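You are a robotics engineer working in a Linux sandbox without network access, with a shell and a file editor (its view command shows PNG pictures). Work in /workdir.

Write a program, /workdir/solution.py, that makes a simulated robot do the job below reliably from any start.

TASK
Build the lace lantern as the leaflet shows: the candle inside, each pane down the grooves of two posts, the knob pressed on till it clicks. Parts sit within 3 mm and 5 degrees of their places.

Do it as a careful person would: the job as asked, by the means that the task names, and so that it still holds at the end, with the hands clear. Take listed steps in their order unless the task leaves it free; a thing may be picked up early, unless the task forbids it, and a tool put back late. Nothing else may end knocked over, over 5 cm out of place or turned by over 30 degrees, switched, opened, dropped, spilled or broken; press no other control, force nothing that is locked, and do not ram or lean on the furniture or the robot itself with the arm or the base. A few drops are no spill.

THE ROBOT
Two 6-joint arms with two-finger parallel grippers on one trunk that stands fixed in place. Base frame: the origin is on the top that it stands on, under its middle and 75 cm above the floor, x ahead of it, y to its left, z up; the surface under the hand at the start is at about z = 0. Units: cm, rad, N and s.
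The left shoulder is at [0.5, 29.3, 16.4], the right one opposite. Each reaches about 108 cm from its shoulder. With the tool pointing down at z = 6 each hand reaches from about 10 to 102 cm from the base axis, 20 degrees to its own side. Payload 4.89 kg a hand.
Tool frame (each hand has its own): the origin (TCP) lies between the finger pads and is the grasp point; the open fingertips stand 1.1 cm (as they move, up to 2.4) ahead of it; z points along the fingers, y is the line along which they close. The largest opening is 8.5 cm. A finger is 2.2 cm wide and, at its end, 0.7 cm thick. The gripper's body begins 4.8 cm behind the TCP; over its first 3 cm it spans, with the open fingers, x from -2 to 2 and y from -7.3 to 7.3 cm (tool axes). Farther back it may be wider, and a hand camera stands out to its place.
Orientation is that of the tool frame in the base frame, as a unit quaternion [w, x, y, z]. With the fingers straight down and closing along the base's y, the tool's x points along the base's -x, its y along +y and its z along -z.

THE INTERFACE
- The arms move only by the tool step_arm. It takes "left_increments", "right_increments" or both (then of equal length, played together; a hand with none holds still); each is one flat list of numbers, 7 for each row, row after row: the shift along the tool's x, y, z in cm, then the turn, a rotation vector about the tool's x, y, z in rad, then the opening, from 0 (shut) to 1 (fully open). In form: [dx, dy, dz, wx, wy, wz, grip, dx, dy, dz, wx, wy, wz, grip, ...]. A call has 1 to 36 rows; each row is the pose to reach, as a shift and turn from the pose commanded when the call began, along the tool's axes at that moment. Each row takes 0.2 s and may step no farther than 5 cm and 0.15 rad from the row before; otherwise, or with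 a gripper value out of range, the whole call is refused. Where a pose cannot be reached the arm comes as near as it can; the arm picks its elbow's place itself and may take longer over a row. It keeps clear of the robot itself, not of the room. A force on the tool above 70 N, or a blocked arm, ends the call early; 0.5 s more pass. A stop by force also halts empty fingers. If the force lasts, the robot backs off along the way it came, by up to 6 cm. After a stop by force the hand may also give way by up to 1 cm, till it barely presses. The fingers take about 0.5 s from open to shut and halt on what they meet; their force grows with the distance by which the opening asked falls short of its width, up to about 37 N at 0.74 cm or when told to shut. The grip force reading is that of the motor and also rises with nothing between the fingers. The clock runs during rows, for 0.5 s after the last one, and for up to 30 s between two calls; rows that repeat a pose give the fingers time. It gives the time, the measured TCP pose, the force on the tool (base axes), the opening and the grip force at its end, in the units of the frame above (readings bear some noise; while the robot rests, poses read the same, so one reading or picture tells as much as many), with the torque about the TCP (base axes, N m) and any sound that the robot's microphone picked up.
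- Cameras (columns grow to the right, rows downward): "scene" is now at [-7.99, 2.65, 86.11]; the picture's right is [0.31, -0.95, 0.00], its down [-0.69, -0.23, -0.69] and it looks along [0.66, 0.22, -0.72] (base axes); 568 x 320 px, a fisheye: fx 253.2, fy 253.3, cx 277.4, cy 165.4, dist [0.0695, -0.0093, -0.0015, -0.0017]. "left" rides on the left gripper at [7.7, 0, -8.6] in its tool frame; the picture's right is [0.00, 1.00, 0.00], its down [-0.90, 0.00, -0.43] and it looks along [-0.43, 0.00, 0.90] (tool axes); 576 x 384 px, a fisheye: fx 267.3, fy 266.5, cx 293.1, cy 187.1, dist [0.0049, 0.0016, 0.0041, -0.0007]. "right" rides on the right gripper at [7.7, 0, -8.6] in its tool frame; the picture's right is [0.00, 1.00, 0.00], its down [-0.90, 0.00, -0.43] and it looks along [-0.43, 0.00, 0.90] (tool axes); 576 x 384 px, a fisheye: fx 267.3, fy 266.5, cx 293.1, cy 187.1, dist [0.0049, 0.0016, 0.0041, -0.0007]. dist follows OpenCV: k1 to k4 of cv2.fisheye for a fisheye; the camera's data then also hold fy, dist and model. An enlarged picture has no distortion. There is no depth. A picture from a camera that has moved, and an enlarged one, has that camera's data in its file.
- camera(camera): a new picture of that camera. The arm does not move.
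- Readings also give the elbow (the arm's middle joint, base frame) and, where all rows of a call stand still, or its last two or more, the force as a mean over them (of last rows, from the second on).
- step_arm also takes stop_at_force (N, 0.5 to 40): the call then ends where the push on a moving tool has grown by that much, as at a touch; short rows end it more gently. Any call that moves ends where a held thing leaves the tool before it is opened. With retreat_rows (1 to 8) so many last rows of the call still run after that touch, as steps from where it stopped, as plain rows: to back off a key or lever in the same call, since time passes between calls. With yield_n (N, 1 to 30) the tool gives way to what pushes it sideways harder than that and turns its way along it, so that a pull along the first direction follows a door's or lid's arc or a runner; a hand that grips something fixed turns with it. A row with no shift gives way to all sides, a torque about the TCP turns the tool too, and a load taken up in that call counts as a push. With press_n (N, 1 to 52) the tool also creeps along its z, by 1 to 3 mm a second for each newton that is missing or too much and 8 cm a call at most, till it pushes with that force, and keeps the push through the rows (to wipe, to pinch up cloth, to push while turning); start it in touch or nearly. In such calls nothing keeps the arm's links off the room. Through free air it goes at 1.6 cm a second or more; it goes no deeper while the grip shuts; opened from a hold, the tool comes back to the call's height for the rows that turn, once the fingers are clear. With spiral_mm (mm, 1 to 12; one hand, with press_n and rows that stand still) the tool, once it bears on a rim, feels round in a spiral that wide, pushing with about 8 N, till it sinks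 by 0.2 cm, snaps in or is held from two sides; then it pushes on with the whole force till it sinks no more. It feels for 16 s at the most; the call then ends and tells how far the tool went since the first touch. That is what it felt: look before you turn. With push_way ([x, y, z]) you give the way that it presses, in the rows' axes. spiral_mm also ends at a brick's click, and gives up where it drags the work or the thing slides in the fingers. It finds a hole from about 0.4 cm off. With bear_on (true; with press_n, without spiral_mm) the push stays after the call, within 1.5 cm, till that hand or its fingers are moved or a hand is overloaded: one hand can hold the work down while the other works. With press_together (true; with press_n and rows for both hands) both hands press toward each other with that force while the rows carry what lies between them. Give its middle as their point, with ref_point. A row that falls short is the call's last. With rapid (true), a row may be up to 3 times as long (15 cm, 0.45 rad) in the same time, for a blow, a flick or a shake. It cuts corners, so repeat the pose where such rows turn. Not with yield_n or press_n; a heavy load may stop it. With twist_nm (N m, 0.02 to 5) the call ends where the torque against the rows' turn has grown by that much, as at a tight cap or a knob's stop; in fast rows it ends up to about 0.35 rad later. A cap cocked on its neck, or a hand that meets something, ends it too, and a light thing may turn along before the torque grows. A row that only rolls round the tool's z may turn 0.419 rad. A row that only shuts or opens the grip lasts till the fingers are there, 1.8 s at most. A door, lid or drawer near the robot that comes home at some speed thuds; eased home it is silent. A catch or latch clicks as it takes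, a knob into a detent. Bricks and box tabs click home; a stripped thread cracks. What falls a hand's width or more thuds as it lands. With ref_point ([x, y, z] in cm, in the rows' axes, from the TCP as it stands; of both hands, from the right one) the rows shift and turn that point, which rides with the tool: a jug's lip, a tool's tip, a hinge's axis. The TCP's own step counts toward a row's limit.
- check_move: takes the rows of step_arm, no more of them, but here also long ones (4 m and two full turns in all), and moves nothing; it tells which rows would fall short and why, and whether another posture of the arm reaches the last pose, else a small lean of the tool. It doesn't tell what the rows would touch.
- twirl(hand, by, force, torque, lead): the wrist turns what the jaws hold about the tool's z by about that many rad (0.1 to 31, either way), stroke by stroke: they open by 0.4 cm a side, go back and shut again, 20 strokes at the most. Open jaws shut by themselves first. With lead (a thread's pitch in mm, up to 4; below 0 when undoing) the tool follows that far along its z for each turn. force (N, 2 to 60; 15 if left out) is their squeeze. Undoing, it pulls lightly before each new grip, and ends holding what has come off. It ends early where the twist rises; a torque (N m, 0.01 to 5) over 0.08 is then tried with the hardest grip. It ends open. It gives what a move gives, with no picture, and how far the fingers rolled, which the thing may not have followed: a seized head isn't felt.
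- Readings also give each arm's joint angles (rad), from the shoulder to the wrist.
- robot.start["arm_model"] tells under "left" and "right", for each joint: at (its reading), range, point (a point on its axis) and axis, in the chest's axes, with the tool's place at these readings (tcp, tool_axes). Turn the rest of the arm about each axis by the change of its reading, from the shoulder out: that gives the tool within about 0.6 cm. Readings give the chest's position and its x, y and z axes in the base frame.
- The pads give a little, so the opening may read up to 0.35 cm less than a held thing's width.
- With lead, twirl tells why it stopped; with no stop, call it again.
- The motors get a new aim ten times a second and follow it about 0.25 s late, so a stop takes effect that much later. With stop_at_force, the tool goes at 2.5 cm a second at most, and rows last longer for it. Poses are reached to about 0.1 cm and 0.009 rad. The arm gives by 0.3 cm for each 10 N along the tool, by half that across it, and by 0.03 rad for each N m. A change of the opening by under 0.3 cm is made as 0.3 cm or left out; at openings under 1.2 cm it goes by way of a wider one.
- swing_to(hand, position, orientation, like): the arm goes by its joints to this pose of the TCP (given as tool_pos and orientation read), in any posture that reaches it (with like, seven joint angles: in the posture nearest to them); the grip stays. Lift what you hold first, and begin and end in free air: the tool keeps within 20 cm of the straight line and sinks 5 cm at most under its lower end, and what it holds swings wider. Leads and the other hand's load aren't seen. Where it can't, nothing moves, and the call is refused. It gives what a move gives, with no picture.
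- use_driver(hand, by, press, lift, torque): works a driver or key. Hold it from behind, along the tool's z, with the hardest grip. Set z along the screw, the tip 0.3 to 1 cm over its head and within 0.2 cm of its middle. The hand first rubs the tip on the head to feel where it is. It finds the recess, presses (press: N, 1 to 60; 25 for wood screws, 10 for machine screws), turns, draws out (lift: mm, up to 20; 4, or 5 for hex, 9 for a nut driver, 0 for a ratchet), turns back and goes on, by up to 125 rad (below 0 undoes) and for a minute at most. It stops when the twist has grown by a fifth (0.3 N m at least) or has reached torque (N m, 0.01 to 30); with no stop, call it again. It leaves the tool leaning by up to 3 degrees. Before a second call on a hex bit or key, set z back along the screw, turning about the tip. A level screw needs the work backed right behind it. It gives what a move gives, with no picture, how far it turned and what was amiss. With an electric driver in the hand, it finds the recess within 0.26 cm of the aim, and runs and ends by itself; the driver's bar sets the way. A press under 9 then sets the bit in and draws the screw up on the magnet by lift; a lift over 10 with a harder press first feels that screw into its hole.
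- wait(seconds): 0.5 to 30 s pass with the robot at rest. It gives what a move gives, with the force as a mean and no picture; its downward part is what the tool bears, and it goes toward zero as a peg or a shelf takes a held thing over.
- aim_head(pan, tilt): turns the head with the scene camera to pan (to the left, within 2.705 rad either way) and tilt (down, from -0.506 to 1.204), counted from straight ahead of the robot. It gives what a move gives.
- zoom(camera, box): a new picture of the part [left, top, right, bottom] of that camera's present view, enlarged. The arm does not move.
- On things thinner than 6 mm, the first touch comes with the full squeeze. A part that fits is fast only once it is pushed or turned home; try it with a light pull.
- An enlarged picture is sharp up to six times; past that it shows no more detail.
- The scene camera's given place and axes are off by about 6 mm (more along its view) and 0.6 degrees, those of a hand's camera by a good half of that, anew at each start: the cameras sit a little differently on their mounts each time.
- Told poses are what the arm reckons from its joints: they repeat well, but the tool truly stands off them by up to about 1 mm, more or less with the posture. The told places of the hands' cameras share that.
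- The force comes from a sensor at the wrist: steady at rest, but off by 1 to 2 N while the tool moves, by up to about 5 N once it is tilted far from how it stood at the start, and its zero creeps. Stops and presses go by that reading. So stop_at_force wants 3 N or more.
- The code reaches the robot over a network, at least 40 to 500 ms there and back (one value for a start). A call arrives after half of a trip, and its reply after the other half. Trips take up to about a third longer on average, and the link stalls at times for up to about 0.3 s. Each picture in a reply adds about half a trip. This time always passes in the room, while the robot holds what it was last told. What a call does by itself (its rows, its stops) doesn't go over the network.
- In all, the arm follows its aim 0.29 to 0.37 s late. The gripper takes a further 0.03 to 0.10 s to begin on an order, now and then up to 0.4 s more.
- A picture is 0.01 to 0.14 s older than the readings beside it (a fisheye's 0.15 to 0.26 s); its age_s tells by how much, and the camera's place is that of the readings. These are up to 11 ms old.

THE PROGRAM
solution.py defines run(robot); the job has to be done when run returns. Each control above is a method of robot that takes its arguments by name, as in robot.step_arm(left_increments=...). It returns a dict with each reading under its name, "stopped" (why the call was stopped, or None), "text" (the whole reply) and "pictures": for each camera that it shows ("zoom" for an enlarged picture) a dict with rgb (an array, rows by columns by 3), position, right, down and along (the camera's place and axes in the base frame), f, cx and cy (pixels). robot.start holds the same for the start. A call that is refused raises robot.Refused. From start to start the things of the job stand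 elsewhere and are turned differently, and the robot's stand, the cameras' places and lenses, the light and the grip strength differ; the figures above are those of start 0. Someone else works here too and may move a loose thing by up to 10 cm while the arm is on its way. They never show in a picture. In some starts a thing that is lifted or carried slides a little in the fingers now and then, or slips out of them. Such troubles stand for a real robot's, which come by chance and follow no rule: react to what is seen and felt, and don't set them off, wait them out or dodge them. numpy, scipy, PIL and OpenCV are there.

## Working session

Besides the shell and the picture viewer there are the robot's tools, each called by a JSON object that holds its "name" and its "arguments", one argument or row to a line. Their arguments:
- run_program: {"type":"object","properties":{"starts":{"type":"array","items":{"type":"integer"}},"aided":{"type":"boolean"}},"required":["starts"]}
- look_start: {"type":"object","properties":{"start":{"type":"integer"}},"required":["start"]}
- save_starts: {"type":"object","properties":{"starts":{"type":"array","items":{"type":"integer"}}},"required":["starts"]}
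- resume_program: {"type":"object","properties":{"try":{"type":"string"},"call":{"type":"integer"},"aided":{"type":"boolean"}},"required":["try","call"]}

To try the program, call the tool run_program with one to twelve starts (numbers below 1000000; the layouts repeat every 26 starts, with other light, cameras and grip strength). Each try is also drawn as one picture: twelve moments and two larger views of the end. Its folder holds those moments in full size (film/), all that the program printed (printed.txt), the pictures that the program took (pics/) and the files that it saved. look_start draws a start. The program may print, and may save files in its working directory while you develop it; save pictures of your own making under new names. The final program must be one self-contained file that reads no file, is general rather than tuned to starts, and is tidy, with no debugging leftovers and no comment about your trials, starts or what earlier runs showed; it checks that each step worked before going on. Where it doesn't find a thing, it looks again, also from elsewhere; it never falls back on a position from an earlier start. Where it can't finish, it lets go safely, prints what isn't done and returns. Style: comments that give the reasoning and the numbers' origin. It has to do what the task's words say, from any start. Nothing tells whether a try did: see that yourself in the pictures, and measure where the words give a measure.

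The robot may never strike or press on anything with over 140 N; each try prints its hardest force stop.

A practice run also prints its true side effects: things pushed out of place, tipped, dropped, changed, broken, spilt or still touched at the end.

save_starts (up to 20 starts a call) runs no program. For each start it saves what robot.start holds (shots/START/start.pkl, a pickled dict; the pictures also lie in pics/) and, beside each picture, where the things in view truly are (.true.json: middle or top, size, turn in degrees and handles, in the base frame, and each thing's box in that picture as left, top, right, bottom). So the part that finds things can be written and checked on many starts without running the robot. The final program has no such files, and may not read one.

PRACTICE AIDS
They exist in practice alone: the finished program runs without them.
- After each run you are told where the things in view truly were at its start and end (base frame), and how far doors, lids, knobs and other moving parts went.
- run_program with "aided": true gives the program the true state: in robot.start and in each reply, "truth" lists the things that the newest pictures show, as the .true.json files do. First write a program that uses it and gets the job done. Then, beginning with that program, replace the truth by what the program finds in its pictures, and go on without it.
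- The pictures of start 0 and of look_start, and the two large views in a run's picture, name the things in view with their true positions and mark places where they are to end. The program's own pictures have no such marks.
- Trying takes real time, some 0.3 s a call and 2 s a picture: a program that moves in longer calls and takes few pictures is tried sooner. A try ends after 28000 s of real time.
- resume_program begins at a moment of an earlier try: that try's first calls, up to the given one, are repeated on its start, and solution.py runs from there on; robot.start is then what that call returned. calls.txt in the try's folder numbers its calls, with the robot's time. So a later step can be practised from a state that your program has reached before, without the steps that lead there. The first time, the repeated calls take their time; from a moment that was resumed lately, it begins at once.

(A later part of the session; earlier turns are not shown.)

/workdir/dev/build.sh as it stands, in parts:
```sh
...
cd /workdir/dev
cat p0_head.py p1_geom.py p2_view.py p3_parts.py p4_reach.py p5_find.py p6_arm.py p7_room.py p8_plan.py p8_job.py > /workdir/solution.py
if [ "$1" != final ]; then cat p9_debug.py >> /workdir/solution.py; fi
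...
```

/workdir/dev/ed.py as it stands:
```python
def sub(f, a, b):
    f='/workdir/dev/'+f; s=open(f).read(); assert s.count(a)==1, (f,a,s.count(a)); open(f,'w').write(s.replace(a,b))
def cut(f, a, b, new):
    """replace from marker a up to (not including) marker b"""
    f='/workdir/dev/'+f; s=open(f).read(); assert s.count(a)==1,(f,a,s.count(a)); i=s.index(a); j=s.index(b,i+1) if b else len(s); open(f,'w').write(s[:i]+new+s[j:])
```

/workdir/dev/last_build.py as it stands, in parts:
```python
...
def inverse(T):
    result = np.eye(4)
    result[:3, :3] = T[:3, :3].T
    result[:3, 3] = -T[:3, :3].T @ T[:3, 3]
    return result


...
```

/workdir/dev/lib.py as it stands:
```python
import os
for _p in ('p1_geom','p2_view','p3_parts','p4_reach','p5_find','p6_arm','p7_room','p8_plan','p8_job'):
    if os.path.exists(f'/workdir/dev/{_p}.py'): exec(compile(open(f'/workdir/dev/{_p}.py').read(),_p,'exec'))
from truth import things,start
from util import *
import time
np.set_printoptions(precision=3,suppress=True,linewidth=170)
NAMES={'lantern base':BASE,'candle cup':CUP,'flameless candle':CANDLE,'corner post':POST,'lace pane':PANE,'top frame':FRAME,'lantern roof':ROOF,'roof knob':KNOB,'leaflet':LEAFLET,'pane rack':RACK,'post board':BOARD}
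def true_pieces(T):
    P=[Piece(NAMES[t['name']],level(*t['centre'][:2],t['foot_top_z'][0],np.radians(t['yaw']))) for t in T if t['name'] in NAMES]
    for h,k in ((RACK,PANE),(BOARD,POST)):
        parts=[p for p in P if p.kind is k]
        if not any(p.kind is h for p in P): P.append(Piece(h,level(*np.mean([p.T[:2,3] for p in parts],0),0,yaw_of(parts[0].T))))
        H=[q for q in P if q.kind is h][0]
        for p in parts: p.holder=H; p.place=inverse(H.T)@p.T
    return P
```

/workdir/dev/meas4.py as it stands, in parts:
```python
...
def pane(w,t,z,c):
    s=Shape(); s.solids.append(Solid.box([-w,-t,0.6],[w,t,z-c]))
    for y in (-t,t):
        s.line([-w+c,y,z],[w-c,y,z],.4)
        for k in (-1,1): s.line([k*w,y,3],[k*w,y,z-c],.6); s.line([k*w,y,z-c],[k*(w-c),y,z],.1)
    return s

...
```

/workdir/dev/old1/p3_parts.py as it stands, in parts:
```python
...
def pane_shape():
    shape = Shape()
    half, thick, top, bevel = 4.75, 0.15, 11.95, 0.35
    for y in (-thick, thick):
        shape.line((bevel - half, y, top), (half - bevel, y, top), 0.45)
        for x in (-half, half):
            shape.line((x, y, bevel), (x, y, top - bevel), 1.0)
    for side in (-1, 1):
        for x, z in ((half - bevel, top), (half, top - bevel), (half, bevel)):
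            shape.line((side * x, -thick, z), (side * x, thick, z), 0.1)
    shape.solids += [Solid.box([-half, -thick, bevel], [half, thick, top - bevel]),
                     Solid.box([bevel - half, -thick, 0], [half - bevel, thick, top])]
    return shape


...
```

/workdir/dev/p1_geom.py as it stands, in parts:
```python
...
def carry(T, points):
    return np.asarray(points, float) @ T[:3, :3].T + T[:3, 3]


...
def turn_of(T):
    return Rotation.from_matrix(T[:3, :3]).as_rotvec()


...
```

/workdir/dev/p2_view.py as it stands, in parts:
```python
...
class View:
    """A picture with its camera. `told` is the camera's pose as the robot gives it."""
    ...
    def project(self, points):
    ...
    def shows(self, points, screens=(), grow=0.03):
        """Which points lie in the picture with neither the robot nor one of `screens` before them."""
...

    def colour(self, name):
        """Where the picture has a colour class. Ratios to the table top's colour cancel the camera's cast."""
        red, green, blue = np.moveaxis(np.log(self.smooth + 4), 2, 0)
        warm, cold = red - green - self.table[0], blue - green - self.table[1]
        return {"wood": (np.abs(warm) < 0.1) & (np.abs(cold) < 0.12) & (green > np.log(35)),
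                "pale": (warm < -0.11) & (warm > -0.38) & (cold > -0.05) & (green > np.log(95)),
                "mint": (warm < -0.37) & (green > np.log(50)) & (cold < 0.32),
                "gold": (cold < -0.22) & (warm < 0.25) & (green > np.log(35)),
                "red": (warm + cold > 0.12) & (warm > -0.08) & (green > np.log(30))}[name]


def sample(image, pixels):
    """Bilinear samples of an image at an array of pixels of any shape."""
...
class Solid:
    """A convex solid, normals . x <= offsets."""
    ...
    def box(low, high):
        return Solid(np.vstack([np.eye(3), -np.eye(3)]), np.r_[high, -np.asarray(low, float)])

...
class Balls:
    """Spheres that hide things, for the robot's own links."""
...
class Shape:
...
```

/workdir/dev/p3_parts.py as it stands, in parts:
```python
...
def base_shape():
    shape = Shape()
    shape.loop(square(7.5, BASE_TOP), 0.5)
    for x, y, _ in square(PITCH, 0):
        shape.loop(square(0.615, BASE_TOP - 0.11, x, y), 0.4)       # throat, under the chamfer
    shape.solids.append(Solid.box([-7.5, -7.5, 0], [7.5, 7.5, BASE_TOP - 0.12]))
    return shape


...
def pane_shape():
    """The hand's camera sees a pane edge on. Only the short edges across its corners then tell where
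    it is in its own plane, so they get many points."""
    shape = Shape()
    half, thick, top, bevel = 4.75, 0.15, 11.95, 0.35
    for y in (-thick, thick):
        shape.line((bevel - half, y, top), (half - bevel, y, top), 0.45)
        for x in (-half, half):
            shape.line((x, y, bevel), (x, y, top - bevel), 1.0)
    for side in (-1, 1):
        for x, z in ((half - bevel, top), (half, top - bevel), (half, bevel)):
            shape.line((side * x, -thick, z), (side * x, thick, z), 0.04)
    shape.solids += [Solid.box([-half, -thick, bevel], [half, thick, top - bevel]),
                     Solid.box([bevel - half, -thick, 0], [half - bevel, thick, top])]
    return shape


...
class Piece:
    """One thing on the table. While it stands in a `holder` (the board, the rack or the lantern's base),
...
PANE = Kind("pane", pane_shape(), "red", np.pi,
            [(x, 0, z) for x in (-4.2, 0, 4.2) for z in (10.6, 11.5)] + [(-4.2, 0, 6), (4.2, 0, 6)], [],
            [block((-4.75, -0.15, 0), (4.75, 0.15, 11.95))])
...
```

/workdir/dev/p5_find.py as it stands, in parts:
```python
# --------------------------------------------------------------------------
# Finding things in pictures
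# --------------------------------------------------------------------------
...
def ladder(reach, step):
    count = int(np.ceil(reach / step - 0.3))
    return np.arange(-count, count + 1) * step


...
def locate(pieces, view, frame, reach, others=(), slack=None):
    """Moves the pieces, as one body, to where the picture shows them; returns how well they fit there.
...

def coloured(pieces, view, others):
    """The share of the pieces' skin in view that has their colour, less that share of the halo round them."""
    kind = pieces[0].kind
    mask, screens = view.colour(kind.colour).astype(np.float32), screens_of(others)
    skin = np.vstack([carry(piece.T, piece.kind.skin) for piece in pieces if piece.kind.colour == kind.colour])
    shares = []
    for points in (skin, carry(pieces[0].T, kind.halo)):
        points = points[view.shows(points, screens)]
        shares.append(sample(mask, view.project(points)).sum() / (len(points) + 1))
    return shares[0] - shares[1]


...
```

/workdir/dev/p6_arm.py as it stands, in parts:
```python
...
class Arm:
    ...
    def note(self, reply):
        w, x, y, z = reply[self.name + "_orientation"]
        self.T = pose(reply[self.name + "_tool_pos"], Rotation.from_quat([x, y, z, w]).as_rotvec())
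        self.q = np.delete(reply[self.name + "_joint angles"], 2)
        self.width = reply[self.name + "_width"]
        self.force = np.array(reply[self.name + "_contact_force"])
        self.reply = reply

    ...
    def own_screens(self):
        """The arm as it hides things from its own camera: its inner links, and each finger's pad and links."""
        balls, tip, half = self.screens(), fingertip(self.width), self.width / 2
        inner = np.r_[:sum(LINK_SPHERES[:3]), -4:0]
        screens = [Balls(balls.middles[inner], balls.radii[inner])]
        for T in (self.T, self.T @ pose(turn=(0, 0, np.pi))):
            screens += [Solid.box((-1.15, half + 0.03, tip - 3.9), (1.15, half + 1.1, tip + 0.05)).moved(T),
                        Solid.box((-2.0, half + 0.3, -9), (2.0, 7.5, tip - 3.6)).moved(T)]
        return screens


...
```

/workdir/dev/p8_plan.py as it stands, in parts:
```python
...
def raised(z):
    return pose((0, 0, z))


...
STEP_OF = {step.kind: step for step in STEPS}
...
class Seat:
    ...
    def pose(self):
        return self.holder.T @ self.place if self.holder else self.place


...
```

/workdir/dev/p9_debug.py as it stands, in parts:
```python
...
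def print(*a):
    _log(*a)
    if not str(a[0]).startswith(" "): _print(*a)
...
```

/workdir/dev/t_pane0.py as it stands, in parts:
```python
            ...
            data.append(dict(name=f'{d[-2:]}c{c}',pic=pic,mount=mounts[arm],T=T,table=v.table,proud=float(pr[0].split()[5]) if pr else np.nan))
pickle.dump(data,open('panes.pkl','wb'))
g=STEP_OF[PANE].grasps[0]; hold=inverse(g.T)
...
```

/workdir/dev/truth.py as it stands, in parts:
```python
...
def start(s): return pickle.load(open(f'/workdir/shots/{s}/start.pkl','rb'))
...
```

```bash
cd /workdir/dev; cat > e4.py <<'EOF'
from ed import *
sub('p3_parts.py','''(side * x, thick, z), 0.04)''','''(side * x, thick, z), 0.1)''')
cut('p3_parts.py','''    """The hand's camera sees a pane edge on.''','''    shape = Shape()''','')
cut('p2_view.py','''    def colour(self, name):''','''        return {"wood"''','''    def tints(self):
        """Log ratios of red and of blue to green, and the log of green. They are counted from the
        table top's ratios, which cancels the camera's cast."""
        red, green, blue = np.moveaxis(np.log(self.smooth + 4), 2, 0)
        return red - green - self.table[0], blue - green - self.table[1], green

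    def colour(self, name):
        """Where the picture has a colour class."""
        warm, cold, green = self.tints()
''')
sub('p5_find.py','''def coloured(''','''def locate_edge_on(pane, view, frame):
    """Moves a pane in the hand within its plane, the x and z of `frame`, to where the picture shows it.

    The hand's camera sees it as a red stripe, whose two ends are corners. Those leave one way free, so the
    least shift and swing win; sliding down (z) is what panes mostly do."""
    warm, cold, _ = view.tints()
    redness = np.clip((warm + cold) / 0.4, 0, 1)        # a pane has about 0.55, wood and white paper 0
    eye = carry(inverse(pane.T), view.eye)
    side = np.sign(eye[0])
    ends = np.array([(4.75 * side, 0, 0.35) if abs(eye[0]) > 5.2 else (4.55 * side, 0, 11.8), (-4.45 * side, 0, 11.93)])
    steps = np.array([-0.55, -0.35, -0.18, -0.06, 0.06, 0.18, 0.35, 0.55])
    probes = carry(inverse(frame) @ pane.T, ends[:, None] + np.sign(ends[:, None, :1]) * steps[:, None] * (1, 0, 0))
    grid = np.array(list(itertools.product(ladder(0.6, 0.1), np.arange(-3.6, 1, 0.06), ladder(0.4, 0.008))))
    x, z, swing = grid.T[..., None, None]
    cos, sin = np.cos(swing), np.sin(swing)
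    moved = np.stack([x + cos * probes[..., 0] + sin * probes[..., 2], probes[..., 1] + 0 * x,
                      z - sin * probes[..., 0] + cos * probes[..., 2]], -1)
    world = carry(frame, moved)
    drops = sample(redness, view.project(world)) @ (-np.sign(steps) / 4)
    shown = view.shows(world[:, :, -2].reshape(-1, 3)).reshape(drops.shape)
    scores = np.where(shown, drops, 0.25).sum(1) - np.abs(grid) @ (0.25, 0.04, 1.6)
    x, z, swing = grid[scores.argmax()]
    pane.T = frame @ pose((x, 0, z), (0, swing, 0)) @ inverse(frame) @ pane.T


def coloured(''')
sub('p6_arm.py','''        screens = [Balls(balls.middles[inner], balls.radii[inner])]
''','''        screens = [Balls(balls.middles[inner], balls.radii[inner]), Solid.box((-2, -4, -9), (1.5, 4, -5.3)).moved(self.T)]
''')
sub('p6_arm.py',"its inner links, and each finger's pad and links.","its inner links, the palm, and each finger's pad and links.")
EOF
python3 e4.py; cat > t_pane1.py <<'EOF'
from lib import *
import pickle
data=pickle.load(open('panes.pkl','rb'))
g=STEP_OF[PANE].grasps[0]; hold=inverse(g.T)
for r in data:
    st=int(r['name'][:2].replace('t','')); S=start(st) if st<26 else None
    v=View(r['pic'],r['mount']); v.table=r['table']
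    arm='left' if abs(r['mount'][0,3])>99 else None
    # true in_tool of this start
    best=None
    for a in ('left','right'):
        l=[x for x in open(f'/workdir/runs/022_start{st}/log.txt') if f'mount {a}' in x][0]
        if f"{r['mount'][0,3]:.2f}".lstrip('-') in l and f"{abs(r['mount'][1,3]):.2f}".rstrip('0') in l: best=a
    w,x,y,z=S[best+'_orientation']; T0=pose(S[best+'_tool_pos'],Rotation.from_quat([x,y,z,w]).as_rotvec())
    off=(inverse(T0)@View(S['pictures'][best]).told)[:3,3]
    T=r['T'].copy(); T[:3,3]=v.told[:3,3]-T[:3,:3]@off
    v.screens=[Solid.box((-2, -4, -9), (1.5, 4, -5.3)).moved(T)]
    p=Piece(PANE,T@hold); T1=p.T
    frame=T@raised(g.reach)@pose(turn=(0,np.pi,0))
    t=time.time(); locate_edge_on(p,v,frame); d=inverse(frame)@p.T@inverse(T1)@frame
    bot=(inverse(T1)@p.T)[0,3]
    fit=locate([p],v,frame,np.zeros(6),[],(0.08, 0.08, 0.08, 0.006, 0.006, 0.02)); e=inverse(frame)@p.T@inverse(T1)@frame
    print(r['name'],r['proud'],off.round(1),d[[0,2],3].round(2),round(turn_of(d)[1],3),'bottom',round(bot,2),'|',round(fit,2),e[:3,3].round(2),round(turn_of(e)[1],3),'bottom',round((inverse(T1)@p.T)[0,3],2),round(time.time()-t,1))
EOF
python3 t_pane1.py
```

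```text
14c162 0.04 [ 7.6 -0.  -8.6] [-0.  0.] 0.0 bottom -0.0 | 0.74 [ 0.04 -0.01  0.01] -0.001 bottom 0.04 0.3
14c184 0.01 [ 7.6 -0.  -8.6] [ 0.2  -0.12] 0.0 bottom 0.2 | 0.67 [ 0.17 -0.03 -0.07] -0.003 bottom 0.19 0.2
14c206 0.04 [ 7.6 -0.  -8.6] [ 0.   -0.06] 0.0 bottom 0.0 | 0.66 [ 0.01  0.05 -0.06] -0.002 bottom 0.03 0.2
14c228 0.04 [ 7.6 -0.  -8.6] [-0.1  0. ] -0.016 bottom 0.06 | 0.7 [-0.08  0.01 -0.  ] -0.015 bottom 0.08 0.2
15c169 0.29 [ 7.8  0.  -8.6] [-0.1  0. ] 0.008 bottom -0.18 | 0.64 [-0.13  0.04 -0.02] 0.004 bottom -0.17 0.2
15c192 0.11 [ 7.8  0.  -8.6] [-0.1  -0.48] 0.0 bottom -0.1 | 0.6 [-0.12  0.02 -0.45] -0.001 bottom -0.1 0.2
15c214 0.09 [ 7.8  0.  -8.6] [-0.   -0.06] 0.0 bottom -0.0 | 0.66 [-0.02  0.06 -0.05] 0.002 bottom -0.04 0.2
15c236 0.66 [ 7.8  0.  -8.6] [-0.   -0.12] 0.016 bottom -0.16 | 0.68 [ 0.01 -0.01 -0.1 ] 0.016 bottom -0.15 0.2
17c160 0.02 [ 7.6  0.  -8.7] [-0.   -0.06] -0.008 bottom 0.08 | 0.6 [ 0.02  0.06 -0.07] -0.006 bottom 0.08 0.2
17c182 -0.0 [ 7.6  0.  -8.7] [-0.   -0.06] -0.008 bottom 0.08 | 0.61 [ 0.02  0.   -0.06] -0.003 bottom 0.05 0.2
17c204 0.0 [ 7.6  0.  -8.7] [-0.  0.] 0.0 bottom -0.0 | 0.69 [ 0.03 -0.01 -0.01] -0.001 bottom 0.05 0.2
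17c226 -0.0 [ 7.6  0.  -8.7] [0. 0.] 0.0 bottom 0.0 | 0.68 [-0.01 -0.01 -0.01] -0.002 bottom 0.01 0.2
18c182 0.02 [ 7.7  0.1 -8.7] [-0.   0.9] 0.0 bottom -0.0 | 0.56 [0.02 0.06 0.86] 0.0 bottom 0.02 0.2
18c204 0.02 [ 7.7  0.1 -8.7] [ 0.1  -0.24] 0.0 bottom 0.1 | 0.62 [ 0.13  0.03 -0.21] 0.005 bottom 0.07 0.2
18c226 nan [ 7.7  0.1 -8.7] [-0.1  -0.12] 0.0 bottom -0.1 | 0.6 [-0.1   0.06 -0.04] -0.0 bottom -0.09 0.2
19c178 0.01 [ 7.6 -0.  -8.7] [-0.   -0.06] 0.0 bottom 0.0 | 0.64 [-0.02 -0.01 -0.04] 0.004 bottom -0.06 0.2
19c211 0.0 [ 7.6 -0.  -8.7] [ 0.   -0.12] -0.0 bottom 0.0 | 0.66 [ 0.05  0.03 -0.13] 0.004 bottom 0.01 0.2
19c281 0.02 [ 7.6 -0.  -8.7] [0. 0.] -0.008 bottom 0.08 | 0.59 [ 0.02 -0.01 -0.04] -0.009 bottom 0.11 0.2
19c314 -0.0 [ 7.6 -0.  -8.7] [-0.   -0.06] -0.032 bottom 0.32 | 0.6 [-0.    0.05 -0.06] -0.03 bottom 0.3 0.2
20c158 0.05 [ 7.6  0.  -8.6] [0.1 0. ] 0.0 bottom 0.1 | 0.73 [0.07 0.06 0.01] -0.002 bottom 0.08 0.2
20c180 0.04 [ 7.6  0.  -8.6] [0. 0.] -0.008 bottom 0.08 | 0.69 [ 0.02 -0.05 -0.02] -0.007 bottom 0.09 0.2Traceback (most recent call last):
  File "/workdir/dev/t_pane1.py", line 14, in <module>
    w,x,y,z=S[best+'_orientation']; T0=pose(S[best+'_tool_pos'],Rotation.from_quat([x,y,z,w]).as_rotvec())
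              ~~~~^~~~~~~~~~~~~~~
TypeError: unsupported operand type(s) for +: 'NoneType' and 'str'
```

```bash
cd /workdir/dev; wc -l p*.py; cat build.sh; cat p0_head.py p1_geom.py p2_view.py
```

```text
     1 p0_head.py
    67 p1_geom.py
   274 p2_view.py
   244 p3_parts.py
   209 p4_reach.py
   262 p5_find.py
   215 p6_arm.py
   201 p7_room.py
   293 p8_job.py
   205 p8_plan.py
    94 p9_debug.py
  2065 total
#!/bin/bash
cd /workdir/dev
cat p0_head.py p1_geom.py p2_view.py p3_parts.py p4_reach.py p5_find.py p6_arm.py p7_room.py p8_plan.py p8_job.py > /workdir/solution.py
if [ "$1" != final ]; then cat p9_debug.py >> /workdir/solution.py; fi
python3 -c "import ast;ast.parse(open('/workdir/solution.py').read())"; wc -l /workdir/solution.py
"""Builds the lace lantern."""
import contextlib
import copy
import itertools

import cv2
import numpy as np
from numpy.linalg import inv as inverse
from scipy.spatial.transform import Rotation

# --------------------------------------------------------------------------
# Poses: 4 x 4 matrices, in cm
# --------------------------------------------------------------------------

UP = np.array([0.0, 0.0, 1.0])
QUARTER = np.pi / 2


def pose(position=(0, 0, 0), turn=(0, 0, 0)):
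    """The pose at a position, turned by a rotation vector."""
    T = np.eye(4)
    angle = np.linalg.norm(turn)
    if angle > 0:
        T[:3, :3] = cv2.Rodrigues(np.asarray(turn, float))[0]
    T[:3, 3] = position
    return T


def level(x, y, z, yaw=0.0):
    return pose((x, y, z), (0, 0, yaw))


def carry(T, points):
    return np.asarray(points, float) @ T[:3, :3].T + T[:3, 3]


def shifted(T, shift):
    result = T.copy()
    result[:3, 3] += shift
    return result


def turn_of(T):
    return Rotation.from_matrix(T[:3, :3]).as_rotvec()


def yaw_of(T):
    return np.arctan2(T[1, 0], T[0, 0])


def tilt_of(T):
    return np.arccos(np.clip(T[2, 2], -1, 1))


def wrap(angle, period=2 * np.pi):
    return (angle + period / 2) % period - period / 2


def unit(vectors):
    vectors = np.asarray(vectors, float)
    return vectors / np.maximum(np.linalg.norm(vectors, axis=-1, keepdims=True), 1e-12)


def fingers_down(position, yaw, lean=0.0):
    """Tool pose with the fingers down; its camera is on the side opposite to the heading `yaw`.

    A positive lean turns the fingers, about their closing line, toward the camera's side."""
    return level(*position, yaw) @ pose(turn=(0, np.pi + lean, 0))


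# --------------------------------------------------------------------------
# Pictures
# --------------------------------------------------------------------------

class View:
    """A picture with its camera. `told` is the camera's pose as the robot gives it."""

    def __init__(self, picture, mount=np.eye(4)):
        self.rgb = np.asarray(picture["rgb"])
        self.told = np.eye(4)
        axes = np.column_stack([picture["right"], picture["down"], picture["along"]])
        left, _, right = np.linalg.svd(axes)
        self.told[:3, :3], self.told[:3, 3] = left @ right, picture["position"]
        self.focal = np.array([picture["f"], picture.get("fy", picture["f"])], float)
        self.centre = np.array([picture["cx"], picture["cy"]], float)
        self.fisheye = np.asarray(picture["dist"]) if picture.get("model") == "fisheye" else None
        self.size = np.array(self.rgb.shape[1::-1])
        self.smooth = cv2.GaussianBlur(self.rgb.astype(np.float32), (0, 0), 0.8)
        self.screens, self.table = [], None
        self.remount(mount)

    def remount(self, mount):
        self.camera = self.told @ mount
        self.eye = self.camera[:3, 3]

    def project(self, points):
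        local = (np.asarray(points, float) - self.eye) @ self.camera[:3, :3]
        if self.fisheye is None:
            scale = 1 / np.maximum(local[..., 2], 1e-3)
        else:
            radius = np.maximum(np.hypot(local[..., 0], local[..., 1]), 1e-9)
            angle = np.minimum(np.arctan2(radius, local[..., 2]), 1.45)
            scale = self.bent(angle) / radius
        return local[..., :2] * scale[..., None] * self.focal + self.centre

    def bent(self, angle):
        k, square = self.fisheye, angle * angle
        return angle * (1 + square * (k[0] + square * (k[1] + square * (k[2] + square * k[3]))))

    def rays(self, pixels):
        flat = (np.asarray(pixels, float) - self.centre) / self.focal
        if self.fisheye is not None:
            radius = np.maximum(np.linalg.norm(flat, axis=-1), 1e-9)
            angles = np.linspace(0, 1.45, 300)
            flat = flat * (np.tan(np.interp(radius, self.bent(angles), angles)) / radius)[..., None]
        return unit(np.concatenate([flat, np.ones_like(flat[..., :1])], -1) @ self.camera[:3, :3].T)

    def on_plane(self, pixels, height):
        rays = self.rays(pixels)
        return self.eye + rays * ((height - self.eye[2]) / np.minimum(rays[..., 2], -1e-3))[..., None]

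    def holds(self, pixels, border=2):
        return np.all((pixels >= border) & (pixels <= self.size - 1 - border), axis=-1)

    def pixels_per_cm(self, point):
        return self.focal[0] / np.linalg.norm(point - self.eye)

    def shows(self, points, screens=(), grow=0.03):
        """Which points lie in the picture with neither the robot nor one of `screens` before them."""
        shown = self.holds(self.project(points), 3)
        if self.fisheye is not None:
            shown &= unit(points - self.eye) @ self.camera[:3, 2] > 0.55      # the lens's circle ends at 1 rad
        for screen in [*self.screens, *screens]:
            shown[shown] = ~screen.hides(points[shown], self.eye, grow)
        return shown

    def tints(self):
        """Log ratios of red and of blue to green, and the log of green. They are counted from the
        table top's ratios, which cancels the camera's cast."""
        red, green, blue = np.moveaxis(np.log(self.smooth + 4), 2, 0)
        return red - green - self.table[0], blue - green - self.table[1], green

    def colour(self, name):
        """Where the picture has a colour class."""
        warm, cold, green = self.tints()
        return {"wood": (np.abs(warm) < 0.1) & (np.abs(cold) < 0.12) & (green > np.log(35)),
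                "pale": (warm < -0.11) & (warm > -0.38) & (cold > -0.05) & (green > np.log(95)),
                "mint": (warm < -0.37) & (green > np.log(50)) & (cold < 0.32),
                "gold": (cold < -0.22) & (warm < 0.25) & (green > np.log(35)),
                "red": (warm + cold > 0.12) & (warm > -0.08) & (green > np.log(30))}[name]


def sample(image, pixels):
    """Bilinear samples of an image at an array of pixels of any shape."""
    flat = np.asarray(pixels, np.float32).reshape(-1, 2)
    padded = np.zeros((-(-max(len(flat), 1) // 1024) * 1024, 2), np.float32)
    padded[:len(flat)] = flat
    values = cv2.remap(image, padded.reshape(-1, 1024, 2), None, cv2.INTER_LINEAR,
                       borderMode=cv2.BORDER_REPLICATE)
    return values.reshape((-1,) + image.shape[2:])[:len(flat)].reshape(pixels.shape[:-1] + image.shape[2:])


# --------------------------------------------------------------------------
# Shapes: the edges a part shows and the solids that hide things behind them
# --------------------------------------------------------------------------

class Solid:
    """A convex solid, normals . x <= offsets."""

    def __init__(self, normals, offsets):
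        self.normals, self.offsets = np.asarray(normals, float), np.asarray(offsets, float)

    @staticmethod
    def box(low, high):
        return Solid(np.vstack([np.eye(3), -np.eye(3)]), np.r_[high, -np.asarray(low, float)])

    @staticmethod
    def taper(sides, radius0, z0, radius1, z1):
        """A frustum about z; the radii reach to the middles of its sides."""
        angles = 2 * np.pi * np.arange(sides) / sides
        slope = (radius1 - radius0) / (z1 - z0)
        normals = np.c_[np.cos(angles), np.sin(angles), np.full(sides, -slope)] / np.hypot(1, slope)
        offsets = np.full(sides, (radius0 - slope * z0) / np.hypot(1, slope))
        return Solid(np.vstack([normals, UP, -UP]), np.r_[offsets, z1, -z0])

    def moved(self, T):
        normals = self.normals @ T[:3, :3].T
        return Solid(normals, self.offsets + normals @ T[:3, 3])

    def hides(self, points, eye, grow=0.0):
        """Whether the lines from the points to the eye pass through the solid."""
        room = self.offsets + grow - points @ self.normals.T
        rate = (eye - points) @ self.normals.T
        when = room / np.where(np.abs(rate) < 1e-9, 1e-9, rate)
        enter = np.where(rate < 0, when, 0).max(-1)
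        leave = np.where(rate >= 0, when, 1).min(-1)
        return np.maximum(enter, 0) < np.minimum(leave, 1)


class Balls:
    """Spheres that hide things, for the robot's own links."""

    def __init__(self, middles, radii):
        self.middles, self.radii = middles, radii

    def hides(self, points, eye, grow=0.0):
        sight, middles = points - eye, self.middles - eye
        length = np.linalg.norm(sight, axis=1, keepdims=True)
        along = np.clip(sight / length @ middles.T, 0, None)
        nearest = np.minimum(along, length)
        gap = np.sum(middles ** 2, 1) - along ** 2 + (along - nearest) ** 2
        return np.any(gap < (self.radii + grow) ** 2, axis=1)


class Shape:
    def __init__(self):
        self.points, self.tangents = np.zeros((0, 3)), np.zeros((0, 3))
        self.barrels, self.solids = [], []

    def line(self, start, end, step):
        """An edge, sampled away from its ends, where other edges disturb the picture."""
        start, end = np.asarray(start, float), np.asarray(end, float)
        count = max(2, int(round(np.linalg.norm(end - start) / step)))
        share = (np.arange(count) + 1) / (count + 1)
        self.add(start + share[:, None] * (end - start), np.tile(unit(end - start), (count, 1)))

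    def loop(self, corners, step):
        for start, end in zip(corners, np.roll(corners, -1, axis=0)):
            self.line(start, end, step)

    def ring(self, radius, z, count, x=0.0, y=0.0):
        angles = 2 * np.pi * np.arange(count) / count
        cos, sin = np.cos(angles), np.sin(angles)
        self.add(np.c_[x + radius * cos, y + radius * sin, np.full(count, z)], np.c_[-sin, cos, 0 * cos])

    def barrel(self, radius0, z0, radius1, z1, count):
        """A round wall about z: its outline depends on where it is seen from."""
        self.barrels.append((radius0, z0, radius1, z1, count))
        self.solids.append(Solid.taper(20, radius0 * 0.985, z0, radius1 * 0.985, z1))

    def add(self, points, tangents):
        self.points = np.vstack([self.points, points])
        self.tangents = np.vstack([self.tangents, tangents])

    def edges(self, eye):
        """Edge points and directions that the shape itself leaves in view of an eye in its frame."""
        points, tangents = [self.points], [self.tangents]
        for radius0, z0, radius1, z1, count in self.barrels:
            at_eye = radius0 + (radius1 - radius0) * (eye[2] - z0) / (z1 - z0)
            distance = np.hypot(eye[0], eye[1])
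            if abs(at_eye) < distance:
                share = (np.arange(count) + 1) / (count + 1)
                for side in (-1, 1):
                    angle = np.arctan2(eye[1], eye[0]) + side * np.arccos(at_eye / distance)
                    way = np.array([np.cos(angle), np.sin(angle), 0])
                    start, end = radius0 * way + z0 * UP, radius1 * way + z1 * UP
                    points.append(start + share[:, None] * (end - start))
                    tangents.append(np.tile(unit(end - start), (count, 1)))
        points, tangents = np.vstack(points), np.vstack(tangents)
        hidden = np.zeros(len(points), bool)
        for solid in self.solids:
            hidden |= solid.hides(points, eye, -0.01)
        return points[~hidden], tangents[~hidden]


def square(half, z, x=0.0, y=0.0):
    return np.array([[x + half, y + half, z], [x - half, y + half, z],
                     [x - half, y - half, z], [x + half, y - half, z]])


# --------------------------------------------------------------------------
# Fitting a shape's edges to pictures
# --------------------------------------------------------------------------

def outline(view, shape, T, screens):
    """A shape's edge points in view, their pixels, the edges' directions there, and the share in view."""
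    points, tangents = shape.edges(carry(inverse(T), view.eye))
    world = carry(T, points)
    pixels = view.project(world)
    along = view.project(carry(T, points + 0.01 * tangents)) - pixels
    shown = view.shows(world, screens)
    # Edges seen nearly end on have no direction in the picture.
    keep = shown & (np.linalg.norm(along, axis=1) > 0.001 * view.pixels_per_cm(T[:3, 3]))
    return points[keep], pixels[keep], unit(along[keep]), shown.mean()


class Match:
    """For each edge point of a shape in view, the picture's edges across it within `reach` px."""

    def __init__(self, view, shape, T, reach, screens=()):
        self.view = view
        self.points, self.pixels, along, self.share = outline(view, shape, T, screens)
        self.normals = np.c_[-along[:, 1], along[:, 0]]
        steps = np.arange(-np.ceil(reach) - 2, np.ceil(reach) + 2.1, 1.0)
        across = self.pixels[:, None] + steps[:, None] * self.normals[:, None]
        profile = sum(sample(view.smooth, across + slide * along[:, None]) for slide in (-1.5, 0, 1.5)) / 3
        slope = np.linalg.norm(profile[:, 2:] - profile[:, :-2], axis=2) / 2
        before, middle, after = slope[:, :-2], slope[:, 1:-1], slope[:, 2:]
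        peak = (middle >= before) & (middle > after) & (middle > FAINTEST_EDGE)
        self.offsets = steps[2:-2] + 0.5 * (before - after) / np.minimum(before - 2 * middle + after, -1e-6) * peak
        self.strength = np.where(peak, middle / (middle + CLEAR_EDGE), 0)

    def shift(self, T):
        """How far, across the edges, the points have moved in the picture at another pose."""
        return np.sum((self.view.project(carry(T, self.points)) - self.pixels) * self.normals, axis=1)

    def misfit(self, T, spread):
        """Distance to each point's likeliest edge, and the weight that this pairing deserves."""
        gaps = self.shift(T)[:, None] - self.offsets
        likely = self.strength / (1 + (gaps / spread) ** 2) ** 2
        best = np.arange(len(gaps)), likely.argmax(axis=1)
        return gaps[best], likely[best]


FAINTEST_EDGE = 2.0     # grey levels per px; grain and wood pattern mostly stay below this
CLEAR_EDGE = 6.0        # an edge this steep gets half of the full weight


def settle(matches, place, start, slack, spread, rounds=6):
    """Gauss-Newton on the numbers x, with a prior of width `slack` about 0.

    place(x) gives the shape's pose for every match. Returns x and its covariance."""
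    x, slack = np.array(start, float), np.asarray(slack, float)
    free = np.flatnonzero(slack > 0)
    for _ in range(rounds):
        poses = place(x)
        pairs = [m.misfit(T, spread) for m, T in zip(matches, poses)]
        gaps, weights = (np.concatenate(column) for column in zip(*pairs))
        here = np.concatenate([m.shift(T) for m, T in zip(matches, poses)])
        columns = []
        for index in free:
            nudged = x.copy()
            nudged[index] += 1e-4
            columns.append((np.concatenate([m.shift(T) for m, T in zip(matches, place(nudged))]) - here) / 1e-4)
        J = np.column_stack(columns)
        weights = weights / spread ** 2
        information = J.T @ (J * weights[:, None]) + np.diag(slack[free] ** -2.0)
        x[free] -= np.linalg.solve(information, J.T @ (weights * gaps) + x[free] / slack[free] ** 2)
    place(x)
    doubt = np.zeros(len(x))
    doubt[free] = np.sqrt(np.diag(np.linalg.inv(information)))
    return x, doubt
```

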